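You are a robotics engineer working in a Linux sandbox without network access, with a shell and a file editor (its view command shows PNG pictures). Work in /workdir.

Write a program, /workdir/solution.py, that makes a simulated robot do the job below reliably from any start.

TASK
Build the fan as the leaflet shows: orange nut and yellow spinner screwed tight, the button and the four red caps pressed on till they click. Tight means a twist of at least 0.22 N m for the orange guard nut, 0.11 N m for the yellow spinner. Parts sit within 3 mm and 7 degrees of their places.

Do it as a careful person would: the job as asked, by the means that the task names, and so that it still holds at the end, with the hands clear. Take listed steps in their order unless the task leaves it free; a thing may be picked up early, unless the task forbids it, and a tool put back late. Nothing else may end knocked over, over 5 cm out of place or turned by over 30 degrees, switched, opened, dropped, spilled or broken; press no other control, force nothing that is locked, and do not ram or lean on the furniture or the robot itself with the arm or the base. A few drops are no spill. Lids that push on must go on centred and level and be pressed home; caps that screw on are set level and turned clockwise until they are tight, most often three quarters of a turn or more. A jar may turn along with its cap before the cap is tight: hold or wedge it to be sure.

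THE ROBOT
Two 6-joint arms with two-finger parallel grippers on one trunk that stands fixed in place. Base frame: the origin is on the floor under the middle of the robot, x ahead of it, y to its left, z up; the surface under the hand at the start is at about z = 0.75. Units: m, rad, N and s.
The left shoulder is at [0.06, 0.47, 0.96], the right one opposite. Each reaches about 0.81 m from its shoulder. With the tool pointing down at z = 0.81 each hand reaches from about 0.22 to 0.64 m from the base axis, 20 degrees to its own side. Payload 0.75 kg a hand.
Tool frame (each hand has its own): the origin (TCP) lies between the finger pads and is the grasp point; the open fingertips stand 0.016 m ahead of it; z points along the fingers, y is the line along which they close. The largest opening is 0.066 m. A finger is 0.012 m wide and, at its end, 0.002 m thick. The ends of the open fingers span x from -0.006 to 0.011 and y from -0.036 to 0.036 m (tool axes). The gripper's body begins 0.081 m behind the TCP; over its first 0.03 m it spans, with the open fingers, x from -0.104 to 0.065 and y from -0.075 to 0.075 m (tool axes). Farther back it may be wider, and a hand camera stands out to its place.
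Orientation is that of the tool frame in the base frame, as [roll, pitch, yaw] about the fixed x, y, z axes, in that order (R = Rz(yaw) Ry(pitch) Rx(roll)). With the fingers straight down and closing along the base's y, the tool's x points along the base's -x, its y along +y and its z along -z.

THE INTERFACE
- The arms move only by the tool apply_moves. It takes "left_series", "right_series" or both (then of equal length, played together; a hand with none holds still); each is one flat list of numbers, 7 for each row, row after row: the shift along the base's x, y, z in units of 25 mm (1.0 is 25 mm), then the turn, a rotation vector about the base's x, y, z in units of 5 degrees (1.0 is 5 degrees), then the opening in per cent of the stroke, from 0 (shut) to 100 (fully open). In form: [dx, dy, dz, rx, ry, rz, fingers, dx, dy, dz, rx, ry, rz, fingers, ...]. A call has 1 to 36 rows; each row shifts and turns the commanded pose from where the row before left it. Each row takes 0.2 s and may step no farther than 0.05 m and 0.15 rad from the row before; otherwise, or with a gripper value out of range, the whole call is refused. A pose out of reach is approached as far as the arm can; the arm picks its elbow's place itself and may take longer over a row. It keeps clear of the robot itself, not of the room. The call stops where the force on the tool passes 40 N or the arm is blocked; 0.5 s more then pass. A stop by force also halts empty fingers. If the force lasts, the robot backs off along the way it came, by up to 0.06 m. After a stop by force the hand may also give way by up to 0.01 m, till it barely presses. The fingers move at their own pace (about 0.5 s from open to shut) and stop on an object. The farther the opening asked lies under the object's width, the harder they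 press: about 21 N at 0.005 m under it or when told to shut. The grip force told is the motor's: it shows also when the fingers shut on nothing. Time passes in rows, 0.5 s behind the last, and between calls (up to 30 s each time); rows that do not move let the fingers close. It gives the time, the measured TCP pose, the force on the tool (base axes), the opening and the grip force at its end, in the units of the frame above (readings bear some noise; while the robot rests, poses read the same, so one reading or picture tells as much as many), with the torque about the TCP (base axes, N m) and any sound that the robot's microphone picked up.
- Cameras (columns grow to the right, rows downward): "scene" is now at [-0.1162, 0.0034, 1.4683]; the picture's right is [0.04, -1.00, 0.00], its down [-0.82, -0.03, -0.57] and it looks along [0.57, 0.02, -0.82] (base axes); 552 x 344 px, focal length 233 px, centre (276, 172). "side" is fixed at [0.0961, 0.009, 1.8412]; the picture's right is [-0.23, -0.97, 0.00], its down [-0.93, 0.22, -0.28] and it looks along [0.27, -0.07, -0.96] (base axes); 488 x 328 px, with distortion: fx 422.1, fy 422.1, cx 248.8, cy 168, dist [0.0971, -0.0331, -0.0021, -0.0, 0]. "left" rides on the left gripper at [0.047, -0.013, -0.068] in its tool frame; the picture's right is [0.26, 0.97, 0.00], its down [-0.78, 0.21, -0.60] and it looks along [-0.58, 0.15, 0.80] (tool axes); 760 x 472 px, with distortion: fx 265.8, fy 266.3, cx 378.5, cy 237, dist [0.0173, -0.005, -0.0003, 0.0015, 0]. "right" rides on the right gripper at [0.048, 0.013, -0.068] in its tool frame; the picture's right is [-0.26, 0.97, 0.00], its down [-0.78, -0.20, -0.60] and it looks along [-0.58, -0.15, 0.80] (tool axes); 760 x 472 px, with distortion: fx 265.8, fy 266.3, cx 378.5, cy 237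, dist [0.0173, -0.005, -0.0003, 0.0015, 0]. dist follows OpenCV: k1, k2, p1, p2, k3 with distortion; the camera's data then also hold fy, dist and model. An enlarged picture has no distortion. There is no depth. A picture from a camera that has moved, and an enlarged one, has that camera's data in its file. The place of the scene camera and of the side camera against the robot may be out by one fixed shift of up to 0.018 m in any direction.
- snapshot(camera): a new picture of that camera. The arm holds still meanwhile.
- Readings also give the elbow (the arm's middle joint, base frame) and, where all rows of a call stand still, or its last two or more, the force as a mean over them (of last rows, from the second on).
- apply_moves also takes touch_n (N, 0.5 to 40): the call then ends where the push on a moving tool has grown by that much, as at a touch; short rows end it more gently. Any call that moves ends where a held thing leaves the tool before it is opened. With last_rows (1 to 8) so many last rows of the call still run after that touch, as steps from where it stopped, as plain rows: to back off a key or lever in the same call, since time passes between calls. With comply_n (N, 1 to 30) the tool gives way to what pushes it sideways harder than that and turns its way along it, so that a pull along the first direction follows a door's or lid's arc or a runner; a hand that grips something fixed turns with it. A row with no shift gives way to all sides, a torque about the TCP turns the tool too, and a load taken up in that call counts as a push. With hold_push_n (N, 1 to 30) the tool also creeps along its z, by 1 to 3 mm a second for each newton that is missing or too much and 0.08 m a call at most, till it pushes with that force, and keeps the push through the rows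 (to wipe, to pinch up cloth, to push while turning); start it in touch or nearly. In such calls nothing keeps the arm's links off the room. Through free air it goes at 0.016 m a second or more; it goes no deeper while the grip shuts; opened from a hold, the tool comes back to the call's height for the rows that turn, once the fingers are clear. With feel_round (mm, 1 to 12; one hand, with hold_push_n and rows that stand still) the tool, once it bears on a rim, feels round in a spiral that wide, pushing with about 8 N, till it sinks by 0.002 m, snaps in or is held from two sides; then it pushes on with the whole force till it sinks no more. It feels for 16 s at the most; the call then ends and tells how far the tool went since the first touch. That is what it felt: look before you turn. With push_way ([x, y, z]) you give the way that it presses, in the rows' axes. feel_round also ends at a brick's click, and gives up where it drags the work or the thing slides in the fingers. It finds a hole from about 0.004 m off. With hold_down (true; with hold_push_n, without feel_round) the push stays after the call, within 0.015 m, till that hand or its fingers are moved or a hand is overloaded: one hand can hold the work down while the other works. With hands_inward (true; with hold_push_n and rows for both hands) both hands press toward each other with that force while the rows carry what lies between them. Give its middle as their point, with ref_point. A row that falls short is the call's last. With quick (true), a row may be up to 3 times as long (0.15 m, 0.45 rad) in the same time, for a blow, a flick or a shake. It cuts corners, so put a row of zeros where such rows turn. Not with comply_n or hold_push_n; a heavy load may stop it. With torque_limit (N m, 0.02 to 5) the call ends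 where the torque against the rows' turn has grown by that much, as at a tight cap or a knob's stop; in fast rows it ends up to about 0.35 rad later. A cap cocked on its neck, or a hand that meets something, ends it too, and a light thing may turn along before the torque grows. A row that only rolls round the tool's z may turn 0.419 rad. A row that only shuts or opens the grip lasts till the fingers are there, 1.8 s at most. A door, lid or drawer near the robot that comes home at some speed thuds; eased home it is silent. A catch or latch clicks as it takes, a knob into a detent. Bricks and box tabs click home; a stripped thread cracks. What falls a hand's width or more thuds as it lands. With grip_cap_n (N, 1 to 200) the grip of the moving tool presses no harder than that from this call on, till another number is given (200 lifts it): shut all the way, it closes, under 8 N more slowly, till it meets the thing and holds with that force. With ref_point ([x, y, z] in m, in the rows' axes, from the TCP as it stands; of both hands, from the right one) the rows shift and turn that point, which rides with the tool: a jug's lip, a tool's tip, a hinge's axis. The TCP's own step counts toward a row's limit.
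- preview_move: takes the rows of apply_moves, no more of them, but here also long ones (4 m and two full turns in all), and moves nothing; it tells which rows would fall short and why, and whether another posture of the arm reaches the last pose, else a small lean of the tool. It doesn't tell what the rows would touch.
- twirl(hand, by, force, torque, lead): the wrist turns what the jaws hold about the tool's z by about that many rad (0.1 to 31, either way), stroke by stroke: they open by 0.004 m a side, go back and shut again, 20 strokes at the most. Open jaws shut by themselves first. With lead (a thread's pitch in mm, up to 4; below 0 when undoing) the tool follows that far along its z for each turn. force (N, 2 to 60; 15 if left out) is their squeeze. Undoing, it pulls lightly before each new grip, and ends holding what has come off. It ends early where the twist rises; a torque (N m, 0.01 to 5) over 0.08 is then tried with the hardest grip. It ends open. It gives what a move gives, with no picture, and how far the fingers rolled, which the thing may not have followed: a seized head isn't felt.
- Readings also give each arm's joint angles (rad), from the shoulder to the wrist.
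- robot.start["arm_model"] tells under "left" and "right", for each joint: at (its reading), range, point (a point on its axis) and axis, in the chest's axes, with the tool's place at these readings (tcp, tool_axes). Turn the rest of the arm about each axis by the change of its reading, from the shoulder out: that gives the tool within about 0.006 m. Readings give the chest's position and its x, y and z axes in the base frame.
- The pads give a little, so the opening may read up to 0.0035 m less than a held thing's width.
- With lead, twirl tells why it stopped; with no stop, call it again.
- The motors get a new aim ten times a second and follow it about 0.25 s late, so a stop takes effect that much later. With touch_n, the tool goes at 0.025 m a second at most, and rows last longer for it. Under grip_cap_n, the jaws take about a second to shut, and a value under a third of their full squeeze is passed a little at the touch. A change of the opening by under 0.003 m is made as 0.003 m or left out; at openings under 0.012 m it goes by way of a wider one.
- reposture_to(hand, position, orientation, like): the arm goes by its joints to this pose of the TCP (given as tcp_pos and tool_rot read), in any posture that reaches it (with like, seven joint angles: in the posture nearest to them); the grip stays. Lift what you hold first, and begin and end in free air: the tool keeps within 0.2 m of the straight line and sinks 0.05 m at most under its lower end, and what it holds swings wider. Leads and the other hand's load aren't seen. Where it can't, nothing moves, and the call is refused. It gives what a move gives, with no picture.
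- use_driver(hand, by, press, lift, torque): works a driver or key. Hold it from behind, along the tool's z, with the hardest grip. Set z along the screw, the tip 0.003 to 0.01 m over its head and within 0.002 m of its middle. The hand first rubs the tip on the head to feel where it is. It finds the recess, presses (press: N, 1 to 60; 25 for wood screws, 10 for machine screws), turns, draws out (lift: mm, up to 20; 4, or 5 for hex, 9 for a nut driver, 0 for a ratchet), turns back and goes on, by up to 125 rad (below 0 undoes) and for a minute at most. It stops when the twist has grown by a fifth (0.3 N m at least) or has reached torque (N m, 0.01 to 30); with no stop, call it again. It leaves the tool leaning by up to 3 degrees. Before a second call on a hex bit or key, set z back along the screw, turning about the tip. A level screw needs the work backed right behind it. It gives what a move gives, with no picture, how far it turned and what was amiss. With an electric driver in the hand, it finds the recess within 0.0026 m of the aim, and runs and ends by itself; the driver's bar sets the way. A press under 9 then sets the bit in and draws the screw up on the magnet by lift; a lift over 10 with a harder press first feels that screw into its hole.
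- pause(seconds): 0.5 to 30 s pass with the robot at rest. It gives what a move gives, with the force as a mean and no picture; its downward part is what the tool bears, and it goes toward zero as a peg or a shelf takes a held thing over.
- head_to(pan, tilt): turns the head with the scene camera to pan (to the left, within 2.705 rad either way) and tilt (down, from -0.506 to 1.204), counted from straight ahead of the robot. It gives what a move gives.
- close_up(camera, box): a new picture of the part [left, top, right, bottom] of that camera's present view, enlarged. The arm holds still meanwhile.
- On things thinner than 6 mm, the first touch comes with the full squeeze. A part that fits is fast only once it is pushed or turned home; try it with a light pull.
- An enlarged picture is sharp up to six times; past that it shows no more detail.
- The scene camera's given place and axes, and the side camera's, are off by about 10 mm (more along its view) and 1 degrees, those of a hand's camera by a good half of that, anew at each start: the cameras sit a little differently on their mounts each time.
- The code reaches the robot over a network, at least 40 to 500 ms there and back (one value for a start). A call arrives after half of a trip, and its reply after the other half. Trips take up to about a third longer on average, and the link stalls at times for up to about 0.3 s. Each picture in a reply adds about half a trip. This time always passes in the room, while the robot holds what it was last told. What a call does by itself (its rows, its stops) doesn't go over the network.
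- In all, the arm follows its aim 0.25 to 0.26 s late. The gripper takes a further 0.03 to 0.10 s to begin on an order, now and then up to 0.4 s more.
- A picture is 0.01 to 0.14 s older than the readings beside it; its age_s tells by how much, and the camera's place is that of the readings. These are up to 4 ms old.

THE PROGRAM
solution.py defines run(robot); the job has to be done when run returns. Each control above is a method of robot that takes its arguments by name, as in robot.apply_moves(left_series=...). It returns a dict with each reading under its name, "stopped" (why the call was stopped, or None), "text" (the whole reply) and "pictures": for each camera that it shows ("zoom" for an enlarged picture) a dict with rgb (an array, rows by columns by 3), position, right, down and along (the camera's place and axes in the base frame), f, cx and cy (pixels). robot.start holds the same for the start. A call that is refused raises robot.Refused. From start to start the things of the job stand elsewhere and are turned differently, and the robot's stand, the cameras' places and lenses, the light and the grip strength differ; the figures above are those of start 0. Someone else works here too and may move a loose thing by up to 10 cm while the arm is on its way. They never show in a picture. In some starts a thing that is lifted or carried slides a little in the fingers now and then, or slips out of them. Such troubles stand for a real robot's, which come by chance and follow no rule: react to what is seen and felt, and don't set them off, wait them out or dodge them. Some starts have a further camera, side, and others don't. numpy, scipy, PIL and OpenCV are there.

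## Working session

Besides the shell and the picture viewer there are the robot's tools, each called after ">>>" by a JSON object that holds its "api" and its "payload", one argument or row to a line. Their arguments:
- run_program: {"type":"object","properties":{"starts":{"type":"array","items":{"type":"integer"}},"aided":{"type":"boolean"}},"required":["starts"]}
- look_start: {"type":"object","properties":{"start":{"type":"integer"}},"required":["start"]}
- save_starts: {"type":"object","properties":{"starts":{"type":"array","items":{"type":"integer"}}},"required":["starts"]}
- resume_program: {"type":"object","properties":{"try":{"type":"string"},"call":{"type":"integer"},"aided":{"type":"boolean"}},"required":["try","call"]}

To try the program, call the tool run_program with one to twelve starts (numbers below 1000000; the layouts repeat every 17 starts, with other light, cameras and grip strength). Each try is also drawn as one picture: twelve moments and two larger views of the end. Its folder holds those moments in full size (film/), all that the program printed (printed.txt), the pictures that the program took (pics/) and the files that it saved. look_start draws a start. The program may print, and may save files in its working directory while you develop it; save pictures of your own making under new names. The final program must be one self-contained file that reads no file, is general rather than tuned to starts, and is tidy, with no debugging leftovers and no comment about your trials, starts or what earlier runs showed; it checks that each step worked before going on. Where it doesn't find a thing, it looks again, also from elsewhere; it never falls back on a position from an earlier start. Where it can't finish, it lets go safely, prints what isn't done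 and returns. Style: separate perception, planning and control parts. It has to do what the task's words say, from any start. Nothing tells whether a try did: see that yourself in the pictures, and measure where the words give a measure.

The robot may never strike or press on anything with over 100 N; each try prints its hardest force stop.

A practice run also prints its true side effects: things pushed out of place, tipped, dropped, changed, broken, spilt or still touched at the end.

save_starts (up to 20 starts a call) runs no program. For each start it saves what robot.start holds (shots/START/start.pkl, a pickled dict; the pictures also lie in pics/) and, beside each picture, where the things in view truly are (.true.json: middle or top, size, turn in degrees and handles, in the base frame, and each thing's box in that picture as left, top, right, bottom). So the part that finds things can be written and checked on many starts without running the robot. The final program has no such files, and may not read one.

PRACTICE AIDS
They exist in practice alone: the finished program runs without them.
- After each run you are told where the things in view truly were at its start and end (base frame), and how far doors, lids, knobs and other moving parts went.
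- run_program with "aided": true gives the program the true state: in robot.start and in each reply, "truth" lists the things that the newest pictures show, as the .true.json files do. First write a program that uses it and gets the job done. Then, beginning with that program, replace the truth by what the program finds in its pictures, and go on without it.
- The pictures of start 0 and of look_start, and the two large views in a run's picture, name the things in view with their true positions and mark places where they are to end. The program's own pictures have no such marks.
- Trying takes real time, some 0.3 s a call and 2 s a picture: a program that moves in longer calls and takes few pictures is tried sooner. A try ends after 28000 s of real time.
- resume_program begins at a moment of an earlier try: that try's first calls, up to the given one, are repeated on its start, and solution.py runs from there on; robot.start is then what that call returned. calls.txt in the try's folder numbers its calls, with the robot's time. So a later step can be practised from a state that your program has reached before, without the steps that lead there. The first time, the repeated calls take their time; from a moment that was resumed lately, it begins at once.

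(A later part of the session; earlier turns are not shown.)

```bash
cd /workdir && cat src/a_geometry.py src/b_mesh.py src/c_shapes.py src/d_kin.py
```

```text
"""Builds the desk fan as its leaflet shows.

The file has four parts: geometry and part shapes, perception, planning and control.
Lengths are in metres and angles in radians; a pose is a 4 x 4 matrix.
"""
import contextlib
import functools
import itertools
from dataclasses import dataclass, field, replace

import cv2
import numpy as np
from scipy import fft, ndimage
from scipy.spatial import cKDTree
from scipy.spatial.transform import Rotation

# ======================================================================================
# Geometry
# ======================================================================================

MM = 1e-3
DEG = np.pi / 180
UP = np.array([0.0, 0.0, 1.0])


def unit(v):
    v = np.asarray(v, float)
    return v / np.maximum(np.linalg.norm(v, axis=-1, keepdims=True), 1e-12)


def length(v):
    return float(np.linalg.norm(v))


def wrap(angle, period=2 * np.pi):
    return (angle + period / 2) % period - period / 2


def shortfall(value, ample):
    """By what share a value falls short of an ample one."""
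    return np.maximum(0, 1 - value / ample)


def heading(v):
    return float(np.arctan2(v[1], v[0]))


def level(angle):
    """The horizontal unit vector with this heading, or one for each of an array of headings."""
    return rot_z(angle)[..., 0]


def rot(vector):
    return cv2.Rodrigues(np.asarray(vector, float))[0]


def rotvec(matrix):
    return Rotation.from_matrix(matrix[:3, :3]).as_rotvec()


def rot_about(axis, angle):
    """The rotation about the x, y or z axis (0, 1 or 2) by an angle, or by each of an array of angles."""
    matrix, i, j = np.zeros((*np.shape(angle), 3, 3)), (axis + 1) % 3, (axis + 2) % 3
    matrix[..., axis, axis], matrix[..., i, i], matrix[..., j, i] = 1, np.cos(angle), np.sin(angle)
    matrix[..., j, j], matrix[..., i, j] = matrix[..., i, i], -matrix[..., j, i]
    return matrix


def rot_y(angle):
    return rot_about(1, angle)


def rot_z(angle):
    return rot_about(2, angle)


def rot_between(a, b):
    """The smallest rotation that takes the direction a to the direction b."""
    axis = np.cross(a, b)
    if length(axis) < 1e-9:
        axis = np.cross(a, [0.6, 0.8, 0])
    return rot(unit(axis) * angle_between(a, b))


def angle_between(a, b):
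    return float(np.arctan2(length(np.cross(a, b)), np.dot(a, b)))


def pose(position=(0, 0, 0), rotation=np.eye(3)):
    """A pose, or an array of poses from an array of rotations."""
    t = np.zeros((*rotation.shape[:-2], 4, 4))
    t[..., :3, :3], t[..., :3, 3], t[..., 3, 3] = rotation, position, 1
    return t


def inverse(t):
    return pose(-t[:3, :3].T @ t[:3, 3], t[:3, :3].T)


def squared(t):
    """The pose with the rounding errors taken out of its rotation."""
    return pose(t[:3, 3], rot(rotvec(t)))


def apply(t, points):
    return np.asarray(points) @ t[:3, :3].T + t[:3, 3]


def nudged(t, step):
    """The pose shifted by step[:3] and turned about its own origin by step[3:], in the outer frame."""
    return pose(t[:3, 3] + step[:3], rot(step[3:]) @ t[:3, :3])


def shifted(t, shift):
    return pose(shift) @ t


def lifted(t, height):
    return shifted(t, height * UP)


def backed(t, distance):
    """The pose drawn back along its own z."""
    return t @ pose(-distance * UP)


def turns_about_z(angles):
    return pose(rotation=rot_z(angles))


def difference(a, b):
    """The step that nudges the pose b to the pose a."""
    return np.r_[a[:3, 3] - b[:3, 3], rotvec(a[:3, :3] @ b[:3, :3].T)]


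def tilt_of(t):
    return angle_between(t[:3, 2], UP)


def righted(t):
    """The pose with its z turned straight up."""
    return pose(t[:3, 3], rot_between(t[:3, 2], UP) @ t[:3, :3])
# ======================================================================================
# Part shapes
# ======================================================================================

GREEN, BLUE, RED, ORANGE, YELLOW, DARK, CREAM, STEEL, WOOD, FINGER, HIDDEN = range(11)
BACKDROP = -1


class Mesh:
    """A painted surface of flat four-sided faces, with the edges that the faces share."""

    def __init__(self, *lofts):
        self.lofts = lofts
        points, faces, paints, edges = [], [], [], []
        for rings, paint in lofts:
            first_point, first_face = sum(map(len, points)), sum(map(len, faces))
            bands, sides = len(rings) - 1, rings.shape[1]
            p = first_point + np.arange((bands + 1) * sides).reshape(bands + 1, sides)
            f = first_face + np.arange(bands * sides).reshape(bands, sides)
            p_next, f_before = np.roll(p, -1, 1), np.roll(f, 1, 1)
            points.append(rings.reshape(-1, 3))
            faces.append(np.stack([p[:-1], p_next[:-1], p_next[1:], p[1:]], -1).reshape(-1, 4))
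            paints.append(np.repeat(np.broadcast_to(paint, bands), sides))
            edges.append(np.stack([p[:-1], p[1:], f_before, f], -1).reshape(-1, 4))
            edges.append(np.stack([p[1:-1], p_next[1:-1], f[1:], f[:-1]], -1).reshape(-1, 4))
            if np.allclose(rings[0], rings[-1]):
                edges.append(np.stack([p[0], p_next[0], f[0], f[-1]], -1))
        self.points, self.faces = np.vstack(points), np.vstack(faces)
        self.paints, edges = np.concatenate(paints), np.vstack(edges)
        # An edge is (start, end, the face on its left seen from outside, the face on its right).
        self.edges = edges[np.linalg.norm(self.points[edges[:, 0]] - self.points[edges[:, 1]], axis=1) > 1e-7]
        quads = self.points[self.faces]
        self.normals = unit(np.cross(quads[:, 2] - quads[:, 0], quads[:, 3] - quads[:, 1]))
        self.centres = quads.mean(1)


def joined(*bodies):
    """One mesh from (mesh, pose) pairs."""
    return Mesh(*((apply(place, rings), paint) for mesh, place in bodies for rings, paint in mesh.lofts))


def circle(radius, sides):
    angles = np.arange(sides) * 2 * np.pi / sides
    return radius * np.stack([np.cos(angles), np.sin(angles)], -1)


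def square(half, sides):
    """A square drawn with as many points as circle() uses; sides is a multiple of eight."""
    points = circle(1, sides)
    return half * points / np.abs(points).max(1, keepdims=True)


def loft(sections, paint, place=None):
    """Joins (outline, height) sections given in millimetres, from the underside outwards and up."""
    rings = np.array([np.c_[outline, np.full(len(outline), z)] for outline, z in sections]) * MM
    return (rings if place is None else apply(place, rings)), paint


def lathe(profile, paint, sides=32, place=None):
    """A solid of revolution from (radius, height) pairs in millimetres."""
    return loft([(circle(r, sides), z) for r, z in profile], paint, place)


def prism(sections, paint, place=None):
    """A loft that is closed at both ends."""
    (low, z0), (high, z1) = sections[0], sections[-1]
    ends = [(np.broadcast_to(np.mean(o, 0), np.shape(o)), np.mean(z)) for o, z in ((low, z0), (high, z1))]
    return loft([ends[0], *sections, ends[1]], paint, place)


def ring(inner, outer, low, high):
    return [(inner, low), (outer, low), (outer, high), (inner, high), (inner, low)]

# Every part's own frame has its origin in the middle of its underside and z up its axis.
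# The foot's origin lies under the shaft, with x towards the toe.
PIN_ANGLES = np.pi / 4 + np.arange(4) * np.pi / 2
PIN_CIRCLE = 99 * MM
PEG = np.array([100, 0, 20]) * MM
PAD = np.array([3.6, 0, 11]) * MM       # the middle between the finger pads, in the tool frame
TABLE_TOP, BOARD_TOP = 0.750, 0.757
BOARD_HALF = np.array([0.155, 0.4])
WORK_PLACE = np.array([0.5, 0.0, BOARD_TOP])        # the middle of the space ahead that both arms reach


def on_pin_circle(angle):
    return pose(level(angle) * PIN_CIRCLE, rot_z(angle))


def shaft_mesh():
    """The threaded boss and the shaft on top of the motor."""
    return Mesh(lathe([(13.5, 97.3), (13.5, 112.5), (5.9, 112.5), (5.9, 117), (2.95, 117), (2.95, 155), (2, 156),
                       (0, 156)], [CREAM] * 2 + [STEEL] * 5, 24))


def foot_mesh():
    plate = np.array([(125.1, 0), (124.7, 17.9), (119.5, 31.4), (109.3, 41.4), (96.1, 46.4), (40.1, 55.3), (-8, 62.6),
                      (-21.6, 61.2), (-37.2, 55.8), (-51.7, 44.3), (-61.7, 28.2), (-65.2, 12.8), (-65.7, 0),
                      (-65.6, -29.8), (-57.6, -49.5), (-40.5, -62.2), (-22.1, -64.4), (-8.1, -62.2), (40, -54.4),
                      (96, -45.8), (109.2, -41.2), (119.5, -31.3), (124.6, -17.9)])
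    inset = plate + 1.5 * unit(np.roll(plate, -1, 0) - np.roll(plate, 1, 0))[:, ::-1] * [-1, 1]
    key = square(14.8, 8)[1::2]
    lofts = [prism([(inset, 2.2), (plate, 5.2), (plate, 18.2), (inset, 20.7)], CREAM),
             lathe([(0, 30), (28, 30), (36.1, 42), (36.1, 93), (34.1, 95), (0, 95)], CREAM),
             prism([(key, 95), (key, 97.3)], DARK),
             *shaft_mesh().lofts,
             lathe([(2.9, 20), (2.9, 29.3), (2.3, 29.9), (0, 29.9)], DARK, 16, pose(PEG * [1, 1, 0]))]
    bracket = np.vstack([circle(15.7, 16)[:9], [(-19, -43), (19, -43)]])
    for angle in (0, np.pi):
        place = pose(63 * MM * UP, rot_z(angle) @ rot([np.pi / 2, 0, 0]))
        lofts.append(prism([(bracket, 37.5), (bracket, 43.6)], CREAM, place))
        lofts.append(lathe([(8.75, 43.6), (8.75, 49.4), (7.2, 50.9), (0, 50.9)], GREEN, 24, place))
    return Mesh(*lofts)


def rear_guard_mesh():
    hole, hub = square(15.55, 48), circle(37.05, 48)
    lug = np.vstack([np.roll(circle(8.9, 24), 6, 0)[:13], [(-13, 8.9), (-13, -8.9)]])
    lofts = [lathe(ring(82.95, 88, 33.8, 42.1), GREEN, 96),
             loft([(hole, 0), (hub, 0), (hub, 3.1), (hole, 3.1), (hole, 0)], GREEN)]
    for angle in PIN_ANGLES:
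        lofts.append(prism([(lug, 37.4), (lug, 42)], GREEN, on_pin_circle(angle)))
        lofts.append(lathe([(2.95, 42), (2.95, 54.2), (2.35, 54.8), (0, 54.8)], GREEN, 16, on_pin_circle(angle)))
    return Mesh(*lofts)


def front_guard_mesh():
    bridge = np.array([(-14, -6.1), (-6, -6.1), (-6, 6.1), (-14, 6.1)])
    lofts = [lathe(ring(83.05, 88, 0, 6), GREEN, 96),
             lathe([(0, 41), (20, 41), (20, 53.5), (18, 55.8), (13.1, 55.8), (0, 56)], [GREEN] * 4 + [CREAM])]
    for angle in PIN_ANGLES:
        lofts.append(lathe(ring(3.65, 9, 0, 3.9), GREEN, 24, on_pin_circle(angle)))
        lofts.append(prism([(bridge, 0), (bridge, 3.9)], GREEN, on_pin_circle(angle)))
    return Mesh(*lofts)


def propeller_mesh():
    blade = np.array([(13.4, -5.3, 5.7), (39.9, -17.9, 4.1), (47.5, -20.6, 3.9), (55, -20.7, 4), (62.3, -16.9, 4.7),
                      (68.2, -8.3, 6), (71.3, 4.5, 7.8), (70.4, 18.4, 9.8), (63.9, 32.9, 12.1), (54.4, 42.1, 14.2),
                      (46.4, 44.8, 15.4), (39, 42, 16.6), (27.5, 21.3, 15.7), (21.1, 13.4, 15), (11.3, 4.8, 14.4)])
    sections = [(blade[:, :2], blade[:, 2] - 0.6), (blade[:, :2], blade[:, 2])]
    return Mesh(lathe(ring(3.35, 16.1, 0, 28), BLUE),
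                *(prism(sections, BLUE, pose(rotation=rot_z(k * np.pi / 2))) for k in range(4)))


def knob_mesh(radius, shoulder, crown, height, paint):
    """A round cap with a bevelled top and a blind hole underneath; the crown is (radius, height)."""
    return Mesh(lathe([(0, 1), (3.3, 1), (3.3, 0), (radius, 0), (radius, shoulder), crown, (0, height)],
                      [HIDDEN] * 2 + [paint] * 4))


def finger_mesh(opening):
    """Both fingers in the tool frame. Only their slim ends are modelled closely enough to be fitted."""
    sections = [(-70, -24, 26, 9, 52), (-38, -21, 24, 5, 46), (-24, -16, 16.4, 3.9, 19.7), (16, -1.4, 8.6, -0.1, 1.6)]
    lofts = []
    for side in (1, -1):
        outlines = [((np.array([(x1, y0), (x1, y1), (x0, y1), (x0, y0)]) + [0, opening / MM / 2]) * [1, side], z)
                    for z, x0, x1, y0, y1 in sections]
        lofts.append(prism([(outline[::side], z) for outline, z in outlines], [HIDDEN] * 3 + [FINGER] * 2))
    return Mesh(*lofts)


def cloud_of(*meshes, spacing=4 * MM):
    """Points spread over the surfaces of meshes."""
    points = []
    for quad in (mesh.points[face] for mesh in meshes for face in mesh.faces):
        sides = np.linalg.norm(quad - np.roll(quad, 1, 0), axis=1)
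        u, v = (np.linspace(0, 1, int(span / spacing) + 2)[:, None] for span in (sides[1::2].max(), sides[::2].max()))
        near, far = quad[0] + u * (quad[1] - quad[0]), quad[3] + u * (quad[2] - quad[3])
        points.append((near + v[:, None] * (far - near)).reshape(-1, 3))
    points = np.vstack(points)
    return points[np.unique(np.floor(points / spacing), axis=0, return_index=True)[1]]


class Kind:
    """One kind of part. The cage is the profile of a guard's wires, which are too thin to be fitted."""

    def __init__(self, name, mesh, paint, period=0.0, cage=None):
        self.name, self.mesh, self.paint, self.cage = name, mesh, paint, cage
        self.period = period        # the turn about its axis after which it looks the same; 0 for round parts
        self.radius = np.linalg.norm(mesh.points[:, :2], axis=1).max()
        self.height = mesh.points[:, 2].max()

    def cloud(self):
        return cloud_of(self.mesh, *([Mesh(lathe(self.cage, HIDDEN))] if self.cage else []))


FOOT = Kind("foot", foot_mesh(), CREAM, 2 * np.pi)
REAR = Kind("rear guard", rear_guard_mesh(), GREEN, np.pi / 2, [(37, 2), (62, 4), (76, 11), (84, 22), (86, 34)])
FRONT = Kind("front guard", front_guard_mesh(), GREEN, np.pi / 2, [(86, 6), (84, 18), (76, 30), (60, 39), (20, 43)])
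PROPELLER = Kind("propeller", propeller_mesh(), BLUE, np.pi / 2)
NUT = Kind("nut", Mesh(lathe([(14, 0), (23.85, 0), (23.85, 13.2), (22.5, 14.1), (14, 14.1), (14, 0)],
                             [ORANGE] * 4 + [HIDDEN], 48)), ORANGE)
SPINNER = Kind("spinner", knob_mesh(13.47, 16.2, (10.75, 19.7), 21, YELLOW), YELLOW)
BUTTON = Kind("button", knob_mesh(10.95, 14.7, (10.2, 16.5), 17, DARK), DARK)
CAP = Kind("cap", knob_mesh(7.98, 15.85, (7.25, 17.45), 18, RED), RED)

GUARDS = Kind("guards", joined((REAR.mesh, pose()), (FRONT.mesh, pose(42.1 * MM * UP))), GREEN, np.pi / 2)
DRUM = Kind("guards without lugs",
            Mesh(lathe([(0, 0), (62, 0), (88, 33.8), (88, 48.1), (20, 60), (20, 98), (0, 98)], HIDDEN, 48)), GREEN)
SMALL = (NUT, SPINNER, BUTTON, CAP)
# ======================================================================================
# Kinematics
# ======================================================================================

DOWN = np.diag([-1.0, 1.0, -1.0])
DECK_EDGE = np.array([0.151, 0.813])        # x and z of the front edge of the deck on which the arms stand
# Balls around the hand that the robot keeps off its deck: x, y and z in the tool frame, and the radius.
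HAND_BALLS = np.array([(0, 35, 16, 40), (0, -35, 16, 40), (0, 70, -70, 38), (0, -70, -70, 38), (60, 0, -70, 36),
                       (-80, 0, -100, 57), (0, 0, -170, 66)]) * MM


def facing(yaw, tilt=0.0):
    """A tool rotation: fingers down and leaning by tilt towards the heading yaw, closing across it."""
    return rot_z(yaw) @ rot_y(-tilt) @ DOWN


def deck_room(tools):
    """How far the hand keeps from the deck at a tool pose, or at each of an array of them."""
    centres = tools[..., ::2, :3] @ HAND_BALLS[:, :3].T + tools[..., ::2, 3:]
    return (np.linalg.norm(np.maximum(centres - DECK_EDGE[:, None], 0), axis=-2) - HAND_BALLS[:, 3]).min(-1)


class Chain:
    """One arm: waist, shoulder, elbow and a three-axis wrist. With all joints at zero it points up."""
    MOVING = [0, 1, 3, 4, 5, 6]

    def __init__(self, start, side):
        model = start["arm_model"][side]
        chest = pose(start["chest position"], np.array(start["chest axes"]).T)
        _, self.shoulder, elbow, _, wrist, _ = apply(chest, np.array(model["point"])[self.MOVING])
        self.errors = np.zeros(6)       # true less read joint angles
        self.failed = []                # tool poses that the arm has failed to get to
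        self.limits = np.array(model["range"])[self.MOVING]
        self.upper, self.fore = length(elbow - self.shoulder), length(wrist - elbow)
        self.hand = length(apply(chest, model["tcp"]) - wrist)
        out = level(heading(wrist - self.shoulder))
        self.crank = np.arctan2((elbow - self.shoulder) @ out, elbow[2] - self.shoulder[2]) - model["at"][1]
        self.first_tool = chest @ pose(model["tcp"], Rotation.from_matrix(np.array(model["tool_axes"]).T).as_matrix())
        axes = np.array(model["axis"])[self.MOVING] @ chest[:3, :3].T
        self.signs = np.sign(np.sum(axes * self.jacobian(self.solve(self.first_tool))[3:].T, 1))

    def joints(self, q):
        """The places of the elbow and the wrist, for joint angles or for an array of sets of them."""
        waist = rot_z(q[..., 0])
        elbow = self.shoulder + self.upper * (waist @ rot_y(q[..., 1] + self.crank))[..., 2]
        return elbow, elbow + self.fore * (waist @ rot_y(q[..., 1] + q[..., 2]))[..., 2]

    def forward(self, q):
        rotation = rot_z(q[..., 0]) @ rot_y(q[..., 1] + q[..., 2]) @ rot_z(q[..., 3]) @ rot_y(q[..., 4]) @ rot_z(q[..., 5])
        return pose(self.joints(q)[1] + self.hand * rotation[..., 2], rotation)

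    def jacobian(self, q, point=np.zeros(3)):
        """How each joint shifts a point that rides with the tool, and turns the tool."""
        elbow, wrist = self.joints(q)
        tool, forearm = self.forward(q), rot_z(q[0]) @ rot_y(q[1] + q[2]) @ rot_z(q[3])
        across = level(q[0] + np.pi / 2)
        axes = np.array([UP, across, across, forearm[:, 2], forearm[:, 1], tool[:3, 2]])
        levers = apply(tool, point) - np.array([self.shoulder, self.shoulder, elbow, wrist, wrist, wrist])
        return np.vstack([np.cross(axes, levers).T, axes.T])

    def lever(self, q):
        """How far out from the shoulder the arm's weight hangs."""
        return (np.mean(self.joints(q), 0) - self.shoulder) @ level(q[0])

    def sag(self, q):
        """How far each joint's aim lies from it under the arm's weight."""
        return np.array([0, -58 * self.lever(q), -11, 0, 0, 0]) * 1e-3

    def slack(self, q):
        """How far friction lets each joint trail its aim."""
        return np.array([4.5, 3 + 30 * abs(self.lever(q)), 6, 3.5, 3, 5]) * 1e-3

    def to_wrist(self, tools):
        return tools[..., :3, 3] - self.hand * tools[..., :3, 2] - self.shoulder

    def spare(self, tools):
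        """How much farther the arm could stretch than a tool pose, or each of an array of them, asks."""
        return self.upper + self.fore - np.linalg.norm(self.to_wrist(tools), axis=-1)

    def solve(self, tools):
        """The joint angles for tool poses, elbow up; a pose out of reach gives the stretched arm."""
        x, y, z = np.moveaxis(self.to_wrist(tools), -1, 0)
        waist = np.arctan2(y, x)
        bend = np.arccos(np.clip((x * x + y * y + z * z - self.upper ** 2 - self.fore ** 2)
                                 / (2 * self.upper * self.fore), -1, 1))
        lean = (np.arctan2(np.hypot(x, y), z)
                - np.arctan2(self.fore * np.sin(bend), self.upper + self.fore * np.cos(bend)))
        cw, sw, cp, sp = np.cos(waist), np.sin(waist), np.cos(lean + bend), np.sin(lean + bend)
        forearm = np.stack([cw * cp, sw * cp, -sp, -sw, cw, 0 * cw, cw * sp, sw * sp, cp], -1)
        w = forearm.reshape(*waist.shape, 3, 3) @ tools[..., :3, :3]
        return np.stack([waist, lean - self.crank, bend + self.crank, np.arctan2(w[..., 1, 2], w[..., 0, 2]),
                         np.arccos(np.clip(w[..., 2, 2], -1, 1)), np.arctan2(w[..., 2, 1], -w[..., 2, 0])], -1)

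    def strain(self, tools):
        """A cost for tool poses that grows towards the arm's limits and is infinite beyond them."""
        q, spare, room = self.solve(tools) - self.errors, self.spare(tools), np.array(deck_room(tools))
        near = (room > 0) & (room < 60 * MM) & (spare > 0)
        room[near] = deck_room(self.forward(q[near]))       # the robot goes by its readings
        play = np.minimum(q - self.limits[:, 0], self.limits[:, 1] - q).min(-1)
        within = (play > 0.05) & (spare > 8 * MM) & (room > 12 * MM) & (q[..., 4] > 0.3) & (np.abs(q[..., 3]) < 2.4)
        cost = (1.5 * shortfall(spare, 40 * MM) ** 2 + 2 * shortfall(play, 0.25) ** 2 + shortfall(room, 30 * MM)
                + 4 * shortfall(q[..., 4], 0.8) ** 2 + 0.35 * q[..., 3] ** 2 + 0.03 * q[..., 5] ** 2)
        for failed in self.failed:
            cost = cost + 10 * shortfall(np.linalg.norm((tools - failed) * [0.1, 0.1, 0.1, 1], axis=(-2, -1)), 70 * MM)
        return np.where(within, cost, np.inf)

    def confined(self, q):
        """Joint angles, kept within the joints' ranges."""
        return np.clip(q - self.errors, self.limits[:, 0] + 0.04, self.limits[:, 1] - 0.04) + self.errors

    def drawn_in(self, tool, spare=12 * MM):
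        """A tool pose, brought towards the shoulder as far as the reach asks."""
        while self.spare(tool) < spare and length(self.to_wrist(tool)[:2]) > 0.1:
            tool = shifted(tool, -3 * MM * level(heading(self.to_wrist(tool))))
        return tool
```

```bash
cd /workdir && cat src/d_world.py src/e_vision.py src/f_search.py
```

```text
# ======================================================================================
# The leaflet's steps, and what is known of the work place
# ======================================================================================


@dataclass(eq=False)
class Step:
    """One part to be fitted. The heights are those of its underside above its home."""
    kind: Kind
    home: np.ndarray        # its pose in the foot's frame
    over: float             # where it is clear of everything below it
    entry: float            # where it meets what it goes on
    rest: float = 0.0       # where it comes to rest unless it is pressed or screwed on
    push: float = 4.0       # the force to set it on with
    twist: float = 0.0      # the torque to tighten it with, with a margin over what the task asks
    clicks: bool = False


STEPS = [Step(BUTTON, pose(PEG + 2 * MM * UP), 8 * MM, 8 * MM, 3 * MM, 14, clicks=True),
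         Step(REAR, pose(95 * MM * UP), 61 * MM, 17.5 * MM),
         Step(NUT, pose(98.1 * MM * UP), 57.9 * MM, 14.4 * MM, 5.4 * MM, twist=0.35),
         Step(PROPELLER, pose(117 * MM * UP), 39 * MM, 39 * MM),
         Step(SPINNER, pose(145 * MM * UP), 11 * MM, 11 * MM, 5.5 * MM, twist=0.2),
         Step(FRONT, pose(137.1 * MM * UP), 30 * MM, 12.7 * MM),
         *(Step(CAP, lifted(on_pin_circle(angle), 141 * MM), 8.8 * MM, 8.8 * MM, 3 * MM, 10, clicks=True)
           for angle in PIN_ANGLES)]


@dataclass(eq=False)
class Part:
    kind: Kind
    place: np.ndarray
    inspected: bool = False     # whether a hand's camera has seen how it rests


@dataclass
class World:
    board: np.ndarray
    foot: Part
    loose: list                                     # the parts that lie about; one in a hand is not among them
    fitted: dict = field(default_factory=dict)      # the part on the fan for each step, in the order of fitting

    @property
    def fan(self):
        return [self.foot, *self.fitted.values()]

    @property
    def parts(self):
        return self.fan + self.loose

    @property
    def steps_left(self):
        return [step for step in STEPS if step not in self.fitted]

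    def on_fan(self, kind):
        return next((part for part in self.fan if part.kind is kind), None)

    def steps_for(self, kind):
        """The steps that a part may be used for: the one whose turn it is, else all that are left of its kind."""
        left = self.steps_left
        return left[:1] if left[0].kind is kind else [step for step in left if step.kind is kind]

    def seat(self, step):
        """A step's home in the base frame. The rear guard has play, so what goes on its pins is reckoned from it."""
        if step.kind in (FRONT, CAP):
            return self.on_fan(REAR).place @ inverse(STEPS[1].home) @ step.home
        return self.foot.place @ step.home

    def cloud(self):
        return np.vstack([apply(part.place, part.kind.cloud) for part in self.parts])

    def forget(self, part):
        self.loose = [other for other in self.loose if other is not part]

    def fit(self, part, step):
        self.forget(part)
        self.fitted[step] = part

    def centre_under_guard(self):
        """Reckons the foot from the rear guard on it, which shows far better."""
        guard = self.on_fan(REAR)
        place = guard.place
        self.move_fan(place @ inverse(self.seat(STEPS[1])))
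        guard.place = place

    def move_fan(self, motion):
        for part in self.fan:
            part.place = squared(motion @ part.place)

    def beyond_board(self, points):
        """How far points lie outside the board's edge; negative on the board."""
        return (np.abs(apply(inverse(self.board), points)[..., :2]) - BOARD_HALF).max(-1)

    def floor(self, points):
        return np.where(self.beyond_board(points) < 0, BOARD_TOP, TABLE_TOP)

    def is_astray(self, part):
        """Whether a loose part rests on another one."""
        leans = part.kind not in SMALL and tilt_of(part.place) > 8 * DEG
        return leans or apply(part.place, part.kind.mesh.points)[:, 2].min() > BOARD_TOP + 5 * MM

    def copy(self):
        return World(self.board, replace(self.foot), [replace(part) for part in self.loose],
                     {step: replace(part) for step, part in self.fitted.items()})

    def without(self, *parts):
        return World(self.board, self.foot, [part for part in self.loose if part not in parts], self.fitted)

    def up_to(self, step):
        """The world without a fitted step's part."""
        return World(self.board, self.foot, self.loose, {s: part for s, part in self.fitted.items() if s is not step})

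    def before(self, step, foot_place):
        """The world as it will be when a step's turn has come, with the foot at a given place."""
        earlier = STEPS[:STEPS.index(step)]
        loose = [part for part in self.loose if part.kind is step.kind or all(part.kind is not s.kind for s in earlier)]
        return World(self.board, Part(FOOT, foot_place), loose, {s: Part(s.kind, foot_place @ s.home) for s in earlier})
# ======================================================================================
# Perception: pictures, paints and the fitting of shapes to edges
# ======================================================================================

MAT_COLOUR = np.array([85.0, 95.0, 103.0])
RIBBED = (ORANGE, YELLOW)       # the paints of the parts that have fine ribs, which their shapes leave out


class View:
    """A picture as a pinhole camera took it. Camera axes: x right, y down, z along the view."""

    def __init__(self, picture, gains=1.0):
        self.f, self.centre = picture["f"], np.array([picture["cx"], picture["cy"]]) - 0.5
        rgb = picture["rgb"]
        if "dist" in picture:
            lens = np.array([[self.f, 0, self.centre[0]], [0, picture["fy"], self.centre[1]], [0, 0, 1]])
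            pinhole = lens.copy()
            pinhole[1, 1] = self.f
            maps = cv2.initUndistortRectifyMap(lens, np.asarray(picture["dist"], float), None, pinhole,
                                               rgb.shape[1::-1], cv2.CV_32F)
            rgb = cv2.remap(rgb, *maps, cv2.INTER_CUBIC, borderMode=cv2.BORDER_REPLICATE)
        self.rgb = (rgb * gains).astype(np.float32)
        self.size = np.array(rgb.shape[1::-1])
        axes = np.stack([picture["right"], picture["down"], picture["along"]], 1)
        self.told = pose(picture["position"], Rotation.from_matrix(axes).as_matrix())

    def project(self, points):
        return points[..., :2] / np.maximum(points[..., 2:], 1e-4) * self.f + self.centre

    def rays(self, pixels):
        flat = (np.asarray(pixels, float) - self.centre) / self.f
        return np.concatenate([flat, np.ones_like(flat[..., :1])], -1)

    def inside(self, pixels, margin=0):
        return ((pixels >= margin) & (pixels <= self.size - 1 - margin)).all(-1)

    def box_around(self, points):
        """The box, shaped like the picture, that holds these points; no smaller than is worth enlarging."""
        pixels = self.project(points)
        low, high = pixels.min(0), pixels.max(0)
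        half = np.clip(((high - low) / self.size).max(), 1 / 6, 0.99) * self.size / 2
        middle = np.clip((low + high) / 2, half, self.size - half)
        return [int(x) for x in (*(middle - half), *(middle + half))]

    def colours(self, pixels):
        """The colours at a two-dimensional array of pixels."""
        return cv2.remap(self.rgb, pixels.astype(np.float32), None, cv2.INTER_LINEAR,
                         borderMode=cv2.BORDER_REPLICATE)


def likeness(rgb, paint):
    """How much white-balanced colours look like a paint, from 0 to 1."""
    logs = np.log(rgb + 10)
    u, v = logs[..., 0] - logs[..., 1], logs[..., 2] - logs[..., 1]
    if paint == GREEN:
        score = np.minimum((-u - 0.08) / 0.35, (0.04 - v) / 0.2)
    elif paint == BLUE:
        score = np.minimum((-u - 0.18) / 0.3, (v + 0.08) / 0.12)
    elif paint == RED:
        score = np.minimum((u - 0.28) / 0.4, (v + 0.6) / 0.25)
    elif paint == ORANGE:
        score = np.minimum((u - 0.3) / 0.17, (-v - 0.35) / 0.3)
    elif paint == YELLOW:
        score = np.minimum((-v - 0.45) / 0.35, (0.48 - u) / 0.12)
    elif paint == WOOD:
        score = np.minimum((u - 0.08) / 0.12, (-v - 0.15) / 0.15)
    elif paint == CREAM:
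        light = rgb.mean(-1)
        score = np.maximum((light - 110) / 60, np.minimum((u - v + 0.1) / 0.18, (light - 40) / 30))
        score = np.minimum(score, (0.36 - np.hypot(u - 0.03, v + 0.05)) / 0.12)
    else:
        score = np.minimum((92 - rgb.max(-1)) / 45, (0.45 - np.hypot(u, v)) / 0.2)
    return np.clip(score, 0, 1)


def first_hits(rays, bodies):
    """The depth and paint of what each ray meets first among (mesh, pose in the camera) bodies."""
    depth, paint = np.full(len(rays), np.inf), np.full(len(rays), BACKDROP)
    rays32 = rays.astype(np.float32)
    for mesh, place in bodies:
        eye = inverse(place)[:3, 3]
        facing = np.flatnonzero(np.sum((eye - mesh.centres) * mesh.normals, 1) > 0)
        quads = apply(place, mesh.points)[mesh.faces[facing]]
        walls = unit(np.cross(quads, np.roll(quads, -1, 1))).astype(np.float32)
        within = rays32 @ walls[:, 0].T <= 1e-6
        for k in (1, 2, 3):
            within &= rays32 @ walls[:, k].T <= 1e-6
        r, q = np.nonzero(within)
        normals = mesh.normals[facing[q]] @ place[:3, :3].T
        reach = np.sum(normals * quads[q, 0], 1) / np.minimum(np.sum(normals * rays[r], 1), -1e-9)
        reach[reach <= 0] = np.inf
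        np.minimum.at(depth, r, reach)
        nearest = np.isfinite(reach) & (reach == depth[r])
        paint[r[nearest]] = mesh.paints[facing[q[nearest]]]
    return depth, paint


@dataclass
class Outline:
    """Points on the visible paint borders of a shape in one view."""
    view: View
    edges: np.ndarray       # the mesh edge of each point, running with the shape on its left
    along: np.ndarray       # where on that edge, from 0 to 1
    inner: np.ndarray       # the paint on the shape's side
    outer: np.ndarray       # the paint beyond

    def locate(self, mesh, place):
        """The points in the camera frame, their pixels and the outward normals in the picture."""
        start, end = (apply(place, mesh.points[self.edges[:, k]]) for k in (0, 1))
        points = start + self.along[:, None] * (end - start)
        pixels = self.view.project(points)
        way = unit(self.view.project(points + 1e-4 * unit(end - start)) - pixels)
        return points, pixels, np.stack([-way[:, 1], way[:, 0]], 1)

    def only(self, keep):
        return Outline(self.view, self.edges[keep], self.along[keep], self.inner[keep], self.outer[keep])


def outline_of(view, mesh, place, others=(), most=500, gap=2.0):
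    """Samples the borders of a shape that should show in a view, given the other bodies there."""
    eye = inverse(place)[:3, 3]
    facing = np.sum((eye - mesh.centres) * mesh.normals, 1) > 0
    edges = np.vstack([mesh.edges, mesh.edges[:, [1, 0, 3, 2]]])
    left, right = mesh.paints[edges[:, 2]], mesh.paints[edges[:, 3]]
    edges = edges[facing[edges[:, 2]] & (left != HIDDEN) & (~facing[edges[:, 3]] | (left < right))]
    ends = apply(place, mesh.points)[edges[:, :2]]
    pixels = view.project(ends)
    near = (ends[..., 2].min(1) > 0.01) & (pixels.max(1) > 0).all(1) & (pixels.min(1) < view.size).all(1)
    edges, spans = edges[near], np.linalg.norm(pixels[near, 1] - pixels[near, 0], axis=1)
    total = np.r_[0, np.cumsum(spans)]
    marks = np.arange(0.5, total[-1], max(2.0, total[-1] / most))
    which = np.searchsorted(total, marks, side="right") - 1
    inner = mesh.paints[edges[which, 2]]
    outline = Outline(view, edges[which], (marks - total[which]) / spans[which], inner, inner)
    points, pixels, normals = outline.locate(mesh, place)
    probes = np.vstack([pixels - 0.3 * normals, pixels + gap * normals])
    depth, paint = (a.reshape(2, -1) for a in first_hits(view.rays(probes), [(mesh, place), *others]))
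    outline.outer = paint[1]
    clear = (depth[1] > points[:, 2] - 2 * MM) & (paint[0] == inner)
    clear &= ~(np.isin(inner, (STEEL, CREAM)) & np.isin(paint[1], (STEEL, CREAM)) | (inner == STEEL) & (paint[1] == BACKDROP))
    return outline.only(clear & (paint[1] != inner) & (paint[1] < FINGER) & view.inside(pixels, 3))


def find_edges(outline, pixels, normals, reach):
    """Searches across an outline; gives each edge's offset in pixels and how clear it is."""
    steps = np.arange(-reach - 5, reach + 6)
    line = pixels[:, None] + steps[None, :, None] * normals[:, None]
    side = (normals[:, ::-1] * [1, -1])[:, None]
    rgb = sum(outline.view.colours(line + k * side) for k in (-1.2, 0, 1.2)) / 3
    belongs = np.zeros(rgb.shape[:2])
    for inner, outer in set(zip(outline.inner, outline.outer)):
        rows = (outline.inner == inner) & (outline.outer == outer)
        if inner in (DARK, FINGER) and outer in (BACKDROP, CREAM):
            belongs[rows] = -np.log(rgb[rows].max(-1) + 10) / 0.5
        elif inner in (CREAM, STEEL) and outer != BACKDROP:
            belongs[rows] = 1 - likeness(rgb[rows], outer)
        else:
            belongs[rows] = likeness(rgb[rows], inner)
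    mean = (belongs[:, :-1] + belongs[:, 1:]) / 2
    fall = np.minimum(mean[:, 2:-7] - mean[:, 7:-2], 1) * outline.view.inside(line[:, 5:-5], 3)
    change = np.linalg.norm(rgb[:, 2:] - rgb[:, :-2], axis=2)
    near = steps[5:-5] / (reach + 1)
    best = np.argmax(fall * (1 - 0.5 * near ** 2) * np.sqrt(change[:, 4:-4]), 1)
    rows = np.arange(len(best))[:, None]
    window = best[:, None] + 5 + np.arange(-3, 4)
    contrast = rgb[rows[:, 0], window[:, -1]] - rgb[rows[:, 0], window[:, 0]]
    slope = np.einsum("nkc,nc->nk", rgb[rows, window + 1] - rgb[rows, window - 1], unit(contrast))
    slope = np.maximum(slope - 0.3 * slope.max(1, keepdims=True), 0) + 1e-6
    offset = np.sum(slope * steps[window], 1) / slope.sum(1)
    return offset, np.clip((fall[rows[:, 0], best] - 0.2) / 0.4, 0, 1)


@dataclass
class Fit:
    """A shape's pose, and how well the pictures bear it out."""
    place: np.ndarray
    cover: np.ndarray       # the covariance of a step that nudges the pose
    share: float            # the share of the expected outline that was found in place
    count: int              # the number of outline points found in place

    def moved(self, frame):
        """The same fit in another frame, given the pose of its present frame in that one."""
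        turn = np.kron(np.eye(2), frame[:3, :3])
        return Fit(frame @ self.place, turn @ self.cover @ turn.T, self.share, self.count)


def spread(shift, turn, axes=np.eye(3)):
    """A pose covariance from the standard deviations along and about axes, one for each or one for all."""
    roots = np.kron(np.eye(2), axes) * np.r_[np.ones(3) * shift, np.ones(3) * turn]
    return roots @ roots.T


def edge_terms(outline, mesh, place, targets):
    """How far an outline lies from its edges, the slope of that, and its noise, all in pixels."""
    points, pixels, normals = outline.locate(mesh, place)
    scale = outline.view.f / points[:, 2]
    way = np.c_[normals, -np.sum(normals * points[:, :2], 1) / points[:, 2]] * scale[:, None]
    slope = np.c_[way, np.cross(points - place[:3, 3], way)]
    roughness = np.where(np.isin(outline.inner, RIBBED), 0.2 * MM, 0.07 * MM)
    return np.sum((targets - pixels) * normals, 1), slope, np.hypot(0.35, roughness * scale)


def fit_shape(views, mesh, guess, cover, others=(), reach=4 * MM, start=None):
    """Fits a shape to the edges in views taken from one place; the guess and its covariance are the prior.

    A seventh unknown lets all edges lie a little outside or inside the outline, so that size says little of range.
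    """
    prior, place = np.eye(7), guess if start is None else start
    prior[:6, :6] = np.linalg.inv(cover)
    normal, swell, share, count = prior, 0.0, 0.0, 0
    reaches = [reach, reach] + [reach / 2 ** k for k in range(1, 6) if reach / 2 ** k > 0.6 * MM] + [0.6 * MM] * 2
    for reach in reaches:
        found = []
        for view in views:
            outline = outline_of(view, mesh, place, others)
            if len(outline.edges) > 5:
                points, pixels, normals = outline.locate(mesh, place)
                span = int(np.clip(reach * view.f / np.median(points[:, 2]), 2, 70))
                offset, clear = find_edges(outline, pixels, normals, span)
                found.append((outline, pixels + offset[:, None] * normals, clear, np.full(len(clear), span)))
        if not found:
            return Fit(place, cover, 0.0, 0)
        clear, spans = (np.concatenate([f[k] for f in found]) for k in (2, 3))
        for narrowing in (1.0, 0.6, 0.35, 0.2, 0.2):
            terms = [edge_terms(outline, mesh, place, targets) for outline, targets, _, _ in found]
            miss, slope, noise = (np.concatenate(t) for t in zip(*terms))
            miss, slope = miss - swell * noise, np.c_[slope, noise]
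            width = np.maximum(1.5 * noise, spans * narrowing * 0.5)
            weight = clear / (1 + (miss / width) ** 2) ** 2 / noise ** 2 * min(1, 120 / len(miss))
            normal = slope.T @ (slope * weight[:, None]) + prior
            step = np.linalg.solve(normal, slope.T @ (weight * miss) + prior @ np.r_[difference(guess, place), -swell])
            place, swell = nudged(place, step[:6]), swell + step[6]
        good = (clear > 0.3) & (np.abs(miss) < 3 * noise)
        share, count = float(good.mean()), int(good.sum())
    return Fit(place, np.linalg.inv(normal)[:6, :6], share, count)


# ======================================================================================
# Perception: searching pictures for parts
# ======================================================================================

CELL = 2.5 * MM             # the grid on which pictures are laid out as seen from above


@dataclass
class Shot:
    """Views taken from one place, the finer ones last."""
    views: list
    camera: np.ndarray      # the camera's pose in the base frame
    tool: np.ndarray        # the pose of the hand that carries the camera
    fingers: list           # that hand's (mesh, pose in the camera) bodies

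    def colours(self, points):
        """The colours at a two-dimensional array of points, and whether each point is in sight."""
        points = apply(inverse(self.camera), points)
        rgb, seen = np.zeros(points.shape, np.float32), np.zeros(points.shape[:2], bool)
        for view in self.views:
            pixels = view.project(points)
            inside = view.inside(pixels) & (points[..., 2] > 0)
            rgb[inside], seen = view.colours(pixels)[inside], seen | inside
        if self.fingers:
            rays = np.ones((*points[::3, ::3].shape[:2], 3))
            rays[..., :2] = points[::3, ::3, :2] / np.maximum(points[::3, ::3, 2:], 1e-4)
            hidden = np.isfinite(first_hits(rays.reshape(-1, 3), self.fingers)[0]).reshape(rays.shape[:2])
            seen &= np.kron(hidden, np.ones((3, 3)))[:seen.shape[0], :seen.shape[1]] == 0
        return rgb, seen

    def bodies(self, parts):
        """What may hide a thing: the fingers and these parts."""
        return self.fingers + [(part.kind.mesh, inverse(self.camera) @ part.place) for part in parts]


def level_grid(centre, half, cell=CELL):
    """A level grid of points around a centre; rows run along y and columns along x."""
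    x, y = (cell * np.arange(-int(h / cell), int(h / cell) + 1) for h in half)
    return np.stack([*np.meshgrid(x, y), np.zeros((len(y), len(x)))], -1) + centre


def balanced(wanted, unwanted, strictness=1):
    return (wanted / wanted.sum() - strictness * unwanted / unwanted.sum()).astype(np.float32)


@functools.cache
def stencil_of(kind):
    """A part from above as (height, weights) layers: positive on its paint and negative around it."""
    mesh, middle = kind.mesh, int(kind.radius / CELL) + 6
    top = np.full((2 * middle + 1,) * 2, -1.0, np.float32)
    fine = cv2.resize(top, None, fx=5, fy=5)
    for face in np.argsort(mesh.centres[:, 2]):
        if mesh.normals[face, 2] > 0.3:
            corners = (mesh.points[mesh.faces[face], :2] / CELL + middle) * 5 + 2
            height = mesh.centres[face, 2] if mesh.paints[face] == kind.paint else -1.0
            cv2.fillPoly(fine, [np.round(corners).astype(np.int32)], height)
    top = fine[2::5, 2::5]
    near, far = (cv2.dilate(top, cv2.getStructuringElement(cv2.MORPH_ELLIPSE, (size, size))) for size in (5, 11))
    weights = balanced(top >= 0, (near < 0) & (far >= 0), 2 if kind.paint == DARK else 1)
    heights = np.where(top >= 0, top, far)
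    layers = np.where(weights != 0, np.floor(heights / (30 * MM)), -1)
    return [(float(np.median(heights[layers == k])), weights * (layers == k)) for k in np.unique(layers) if k >= 0]


def best_places(shot, stencil, paint, yaws, centre, half, cell=CELL):
    """Where a stencil matches a shot best, as (score, pose) pairs with the best first."""
    border = len(stencil[0][1]) // 2
    grid = level_grid(centre, np.add(half, (border + 0.5) * cell), cell)
    maps = []
    for height, _ in stencil:
        rgb, seen = shot.colours(grid + height * UP)
        if paint == DARK and seen.any():
            rgb *= max(1.0, MAT_COLOUR.max() / (np.median(rgb[seen].max(-1)) + 1))
        maps.append((likeness(rgb, paint) * seen).astype(np.float32))
    scores = []
    for yaw in yaws:
        turn = cv2.getRotationMatrix2D((border, border), -yaw / DEG, 1)
        scores.append(sum(cv2.matchTemplate(picture, cv2.warpAffine(weights, turn, weights.shape), cv2.TM_CCORR)
                          for picture, (_, weights) in zip(maps, stencil)))
    best, which = np.max(scores, 0), np.argmax(scores, 0)
    rows, columns = np.nonzero((best == cv2.dilate(best, np.ones((7, 7)))) & (best > 0.1))
    found = [(float(best[r, c]), pose(grid[r + border, c + border], rot_z(yaws[which[r, c]])))
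             for r, c in zip(rows, columns)]
    return sorted(found, key=lambda pair: -pair[0])


def search(shot, kind, centre, half, yaws=None):
    """The places in a level rectangle where an upright part seems to stand."""
    if yaws is None:
        yaws = np.arange(0, kind.period, 8 * MM / kind.radius) if kind.period else [0.0]
    return best_places(shot, stencil_of(kind), kind.paint, yaws, centre, half)


def find_board(shot):
    """The board's pose: a rectangle with no bare wood in it and bare wood all round it."""
    cell, band = 5 * MM, 30 * MM
    outside = (np.abs(level_grid(np.zeros(3), [BOARD_HALF[1] + 3 * band] * 2, cell)[..., :2]) - BOARD_HALF).max(-1)
    weights = balanced((outside > 0) & (outside < band), (outside <= 0) & (outside > -band))
    found = best_places(shot, [(0.0, weights)], WOOD, np.arange(-16, 16.5) * DEG, WORK_PLACE, (0.2, 0.3), cell)
    return found[0][1] if found and found[0][0] > 0.3 else None


def white_balance(shot, centre, half, parts=()):
    """The gains that give the bare mat in a level rectangle its true colour."""
    grid = level_grid(centre, half, 2 * CELL)
    rgb, bare = shot.colours(grid)
    bare &= rgb[..., 2] > 0.8 * rgb[..., 0]     # wood is far less blue than this in any light
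    for part in parts:
        bare &= np.linalg.norm(grid[..., :2] - part.place[:2, 3], axis=-1) > part.kind.radius + 20 * MM
    return MAT_COLOUR / np.median(rgb[bare], 0) if bare.sum() > 100 else np.ones(3)


def measure_with(shot, kind, guess, others, cover, reach):
    """Fits a part near a guess that has this covariance. All is in the base frame."""
    near = [part for part in others if length((part.place - guess)[:3, 3]) < part.kind.radius + kind.radius + 0.12]
    prior = Fit(guess, cover, 0.0, 0).moved(inverse(shot.camera))
    return fit_shape(shot.views, kind.mesh, prior.place, prior.cover, shot.bodies(near), reach).moved(shot.camera)


def measure(shot, kind, guess, others, shift, turn, reach=4 * MM, axes=np.eye(3)):
    """Fits a part near a guess that is good to a shift and a turn in these axes."""
    return measure_with(shot, kind, guess, others, spread(shift, turn, axes), reach)
```

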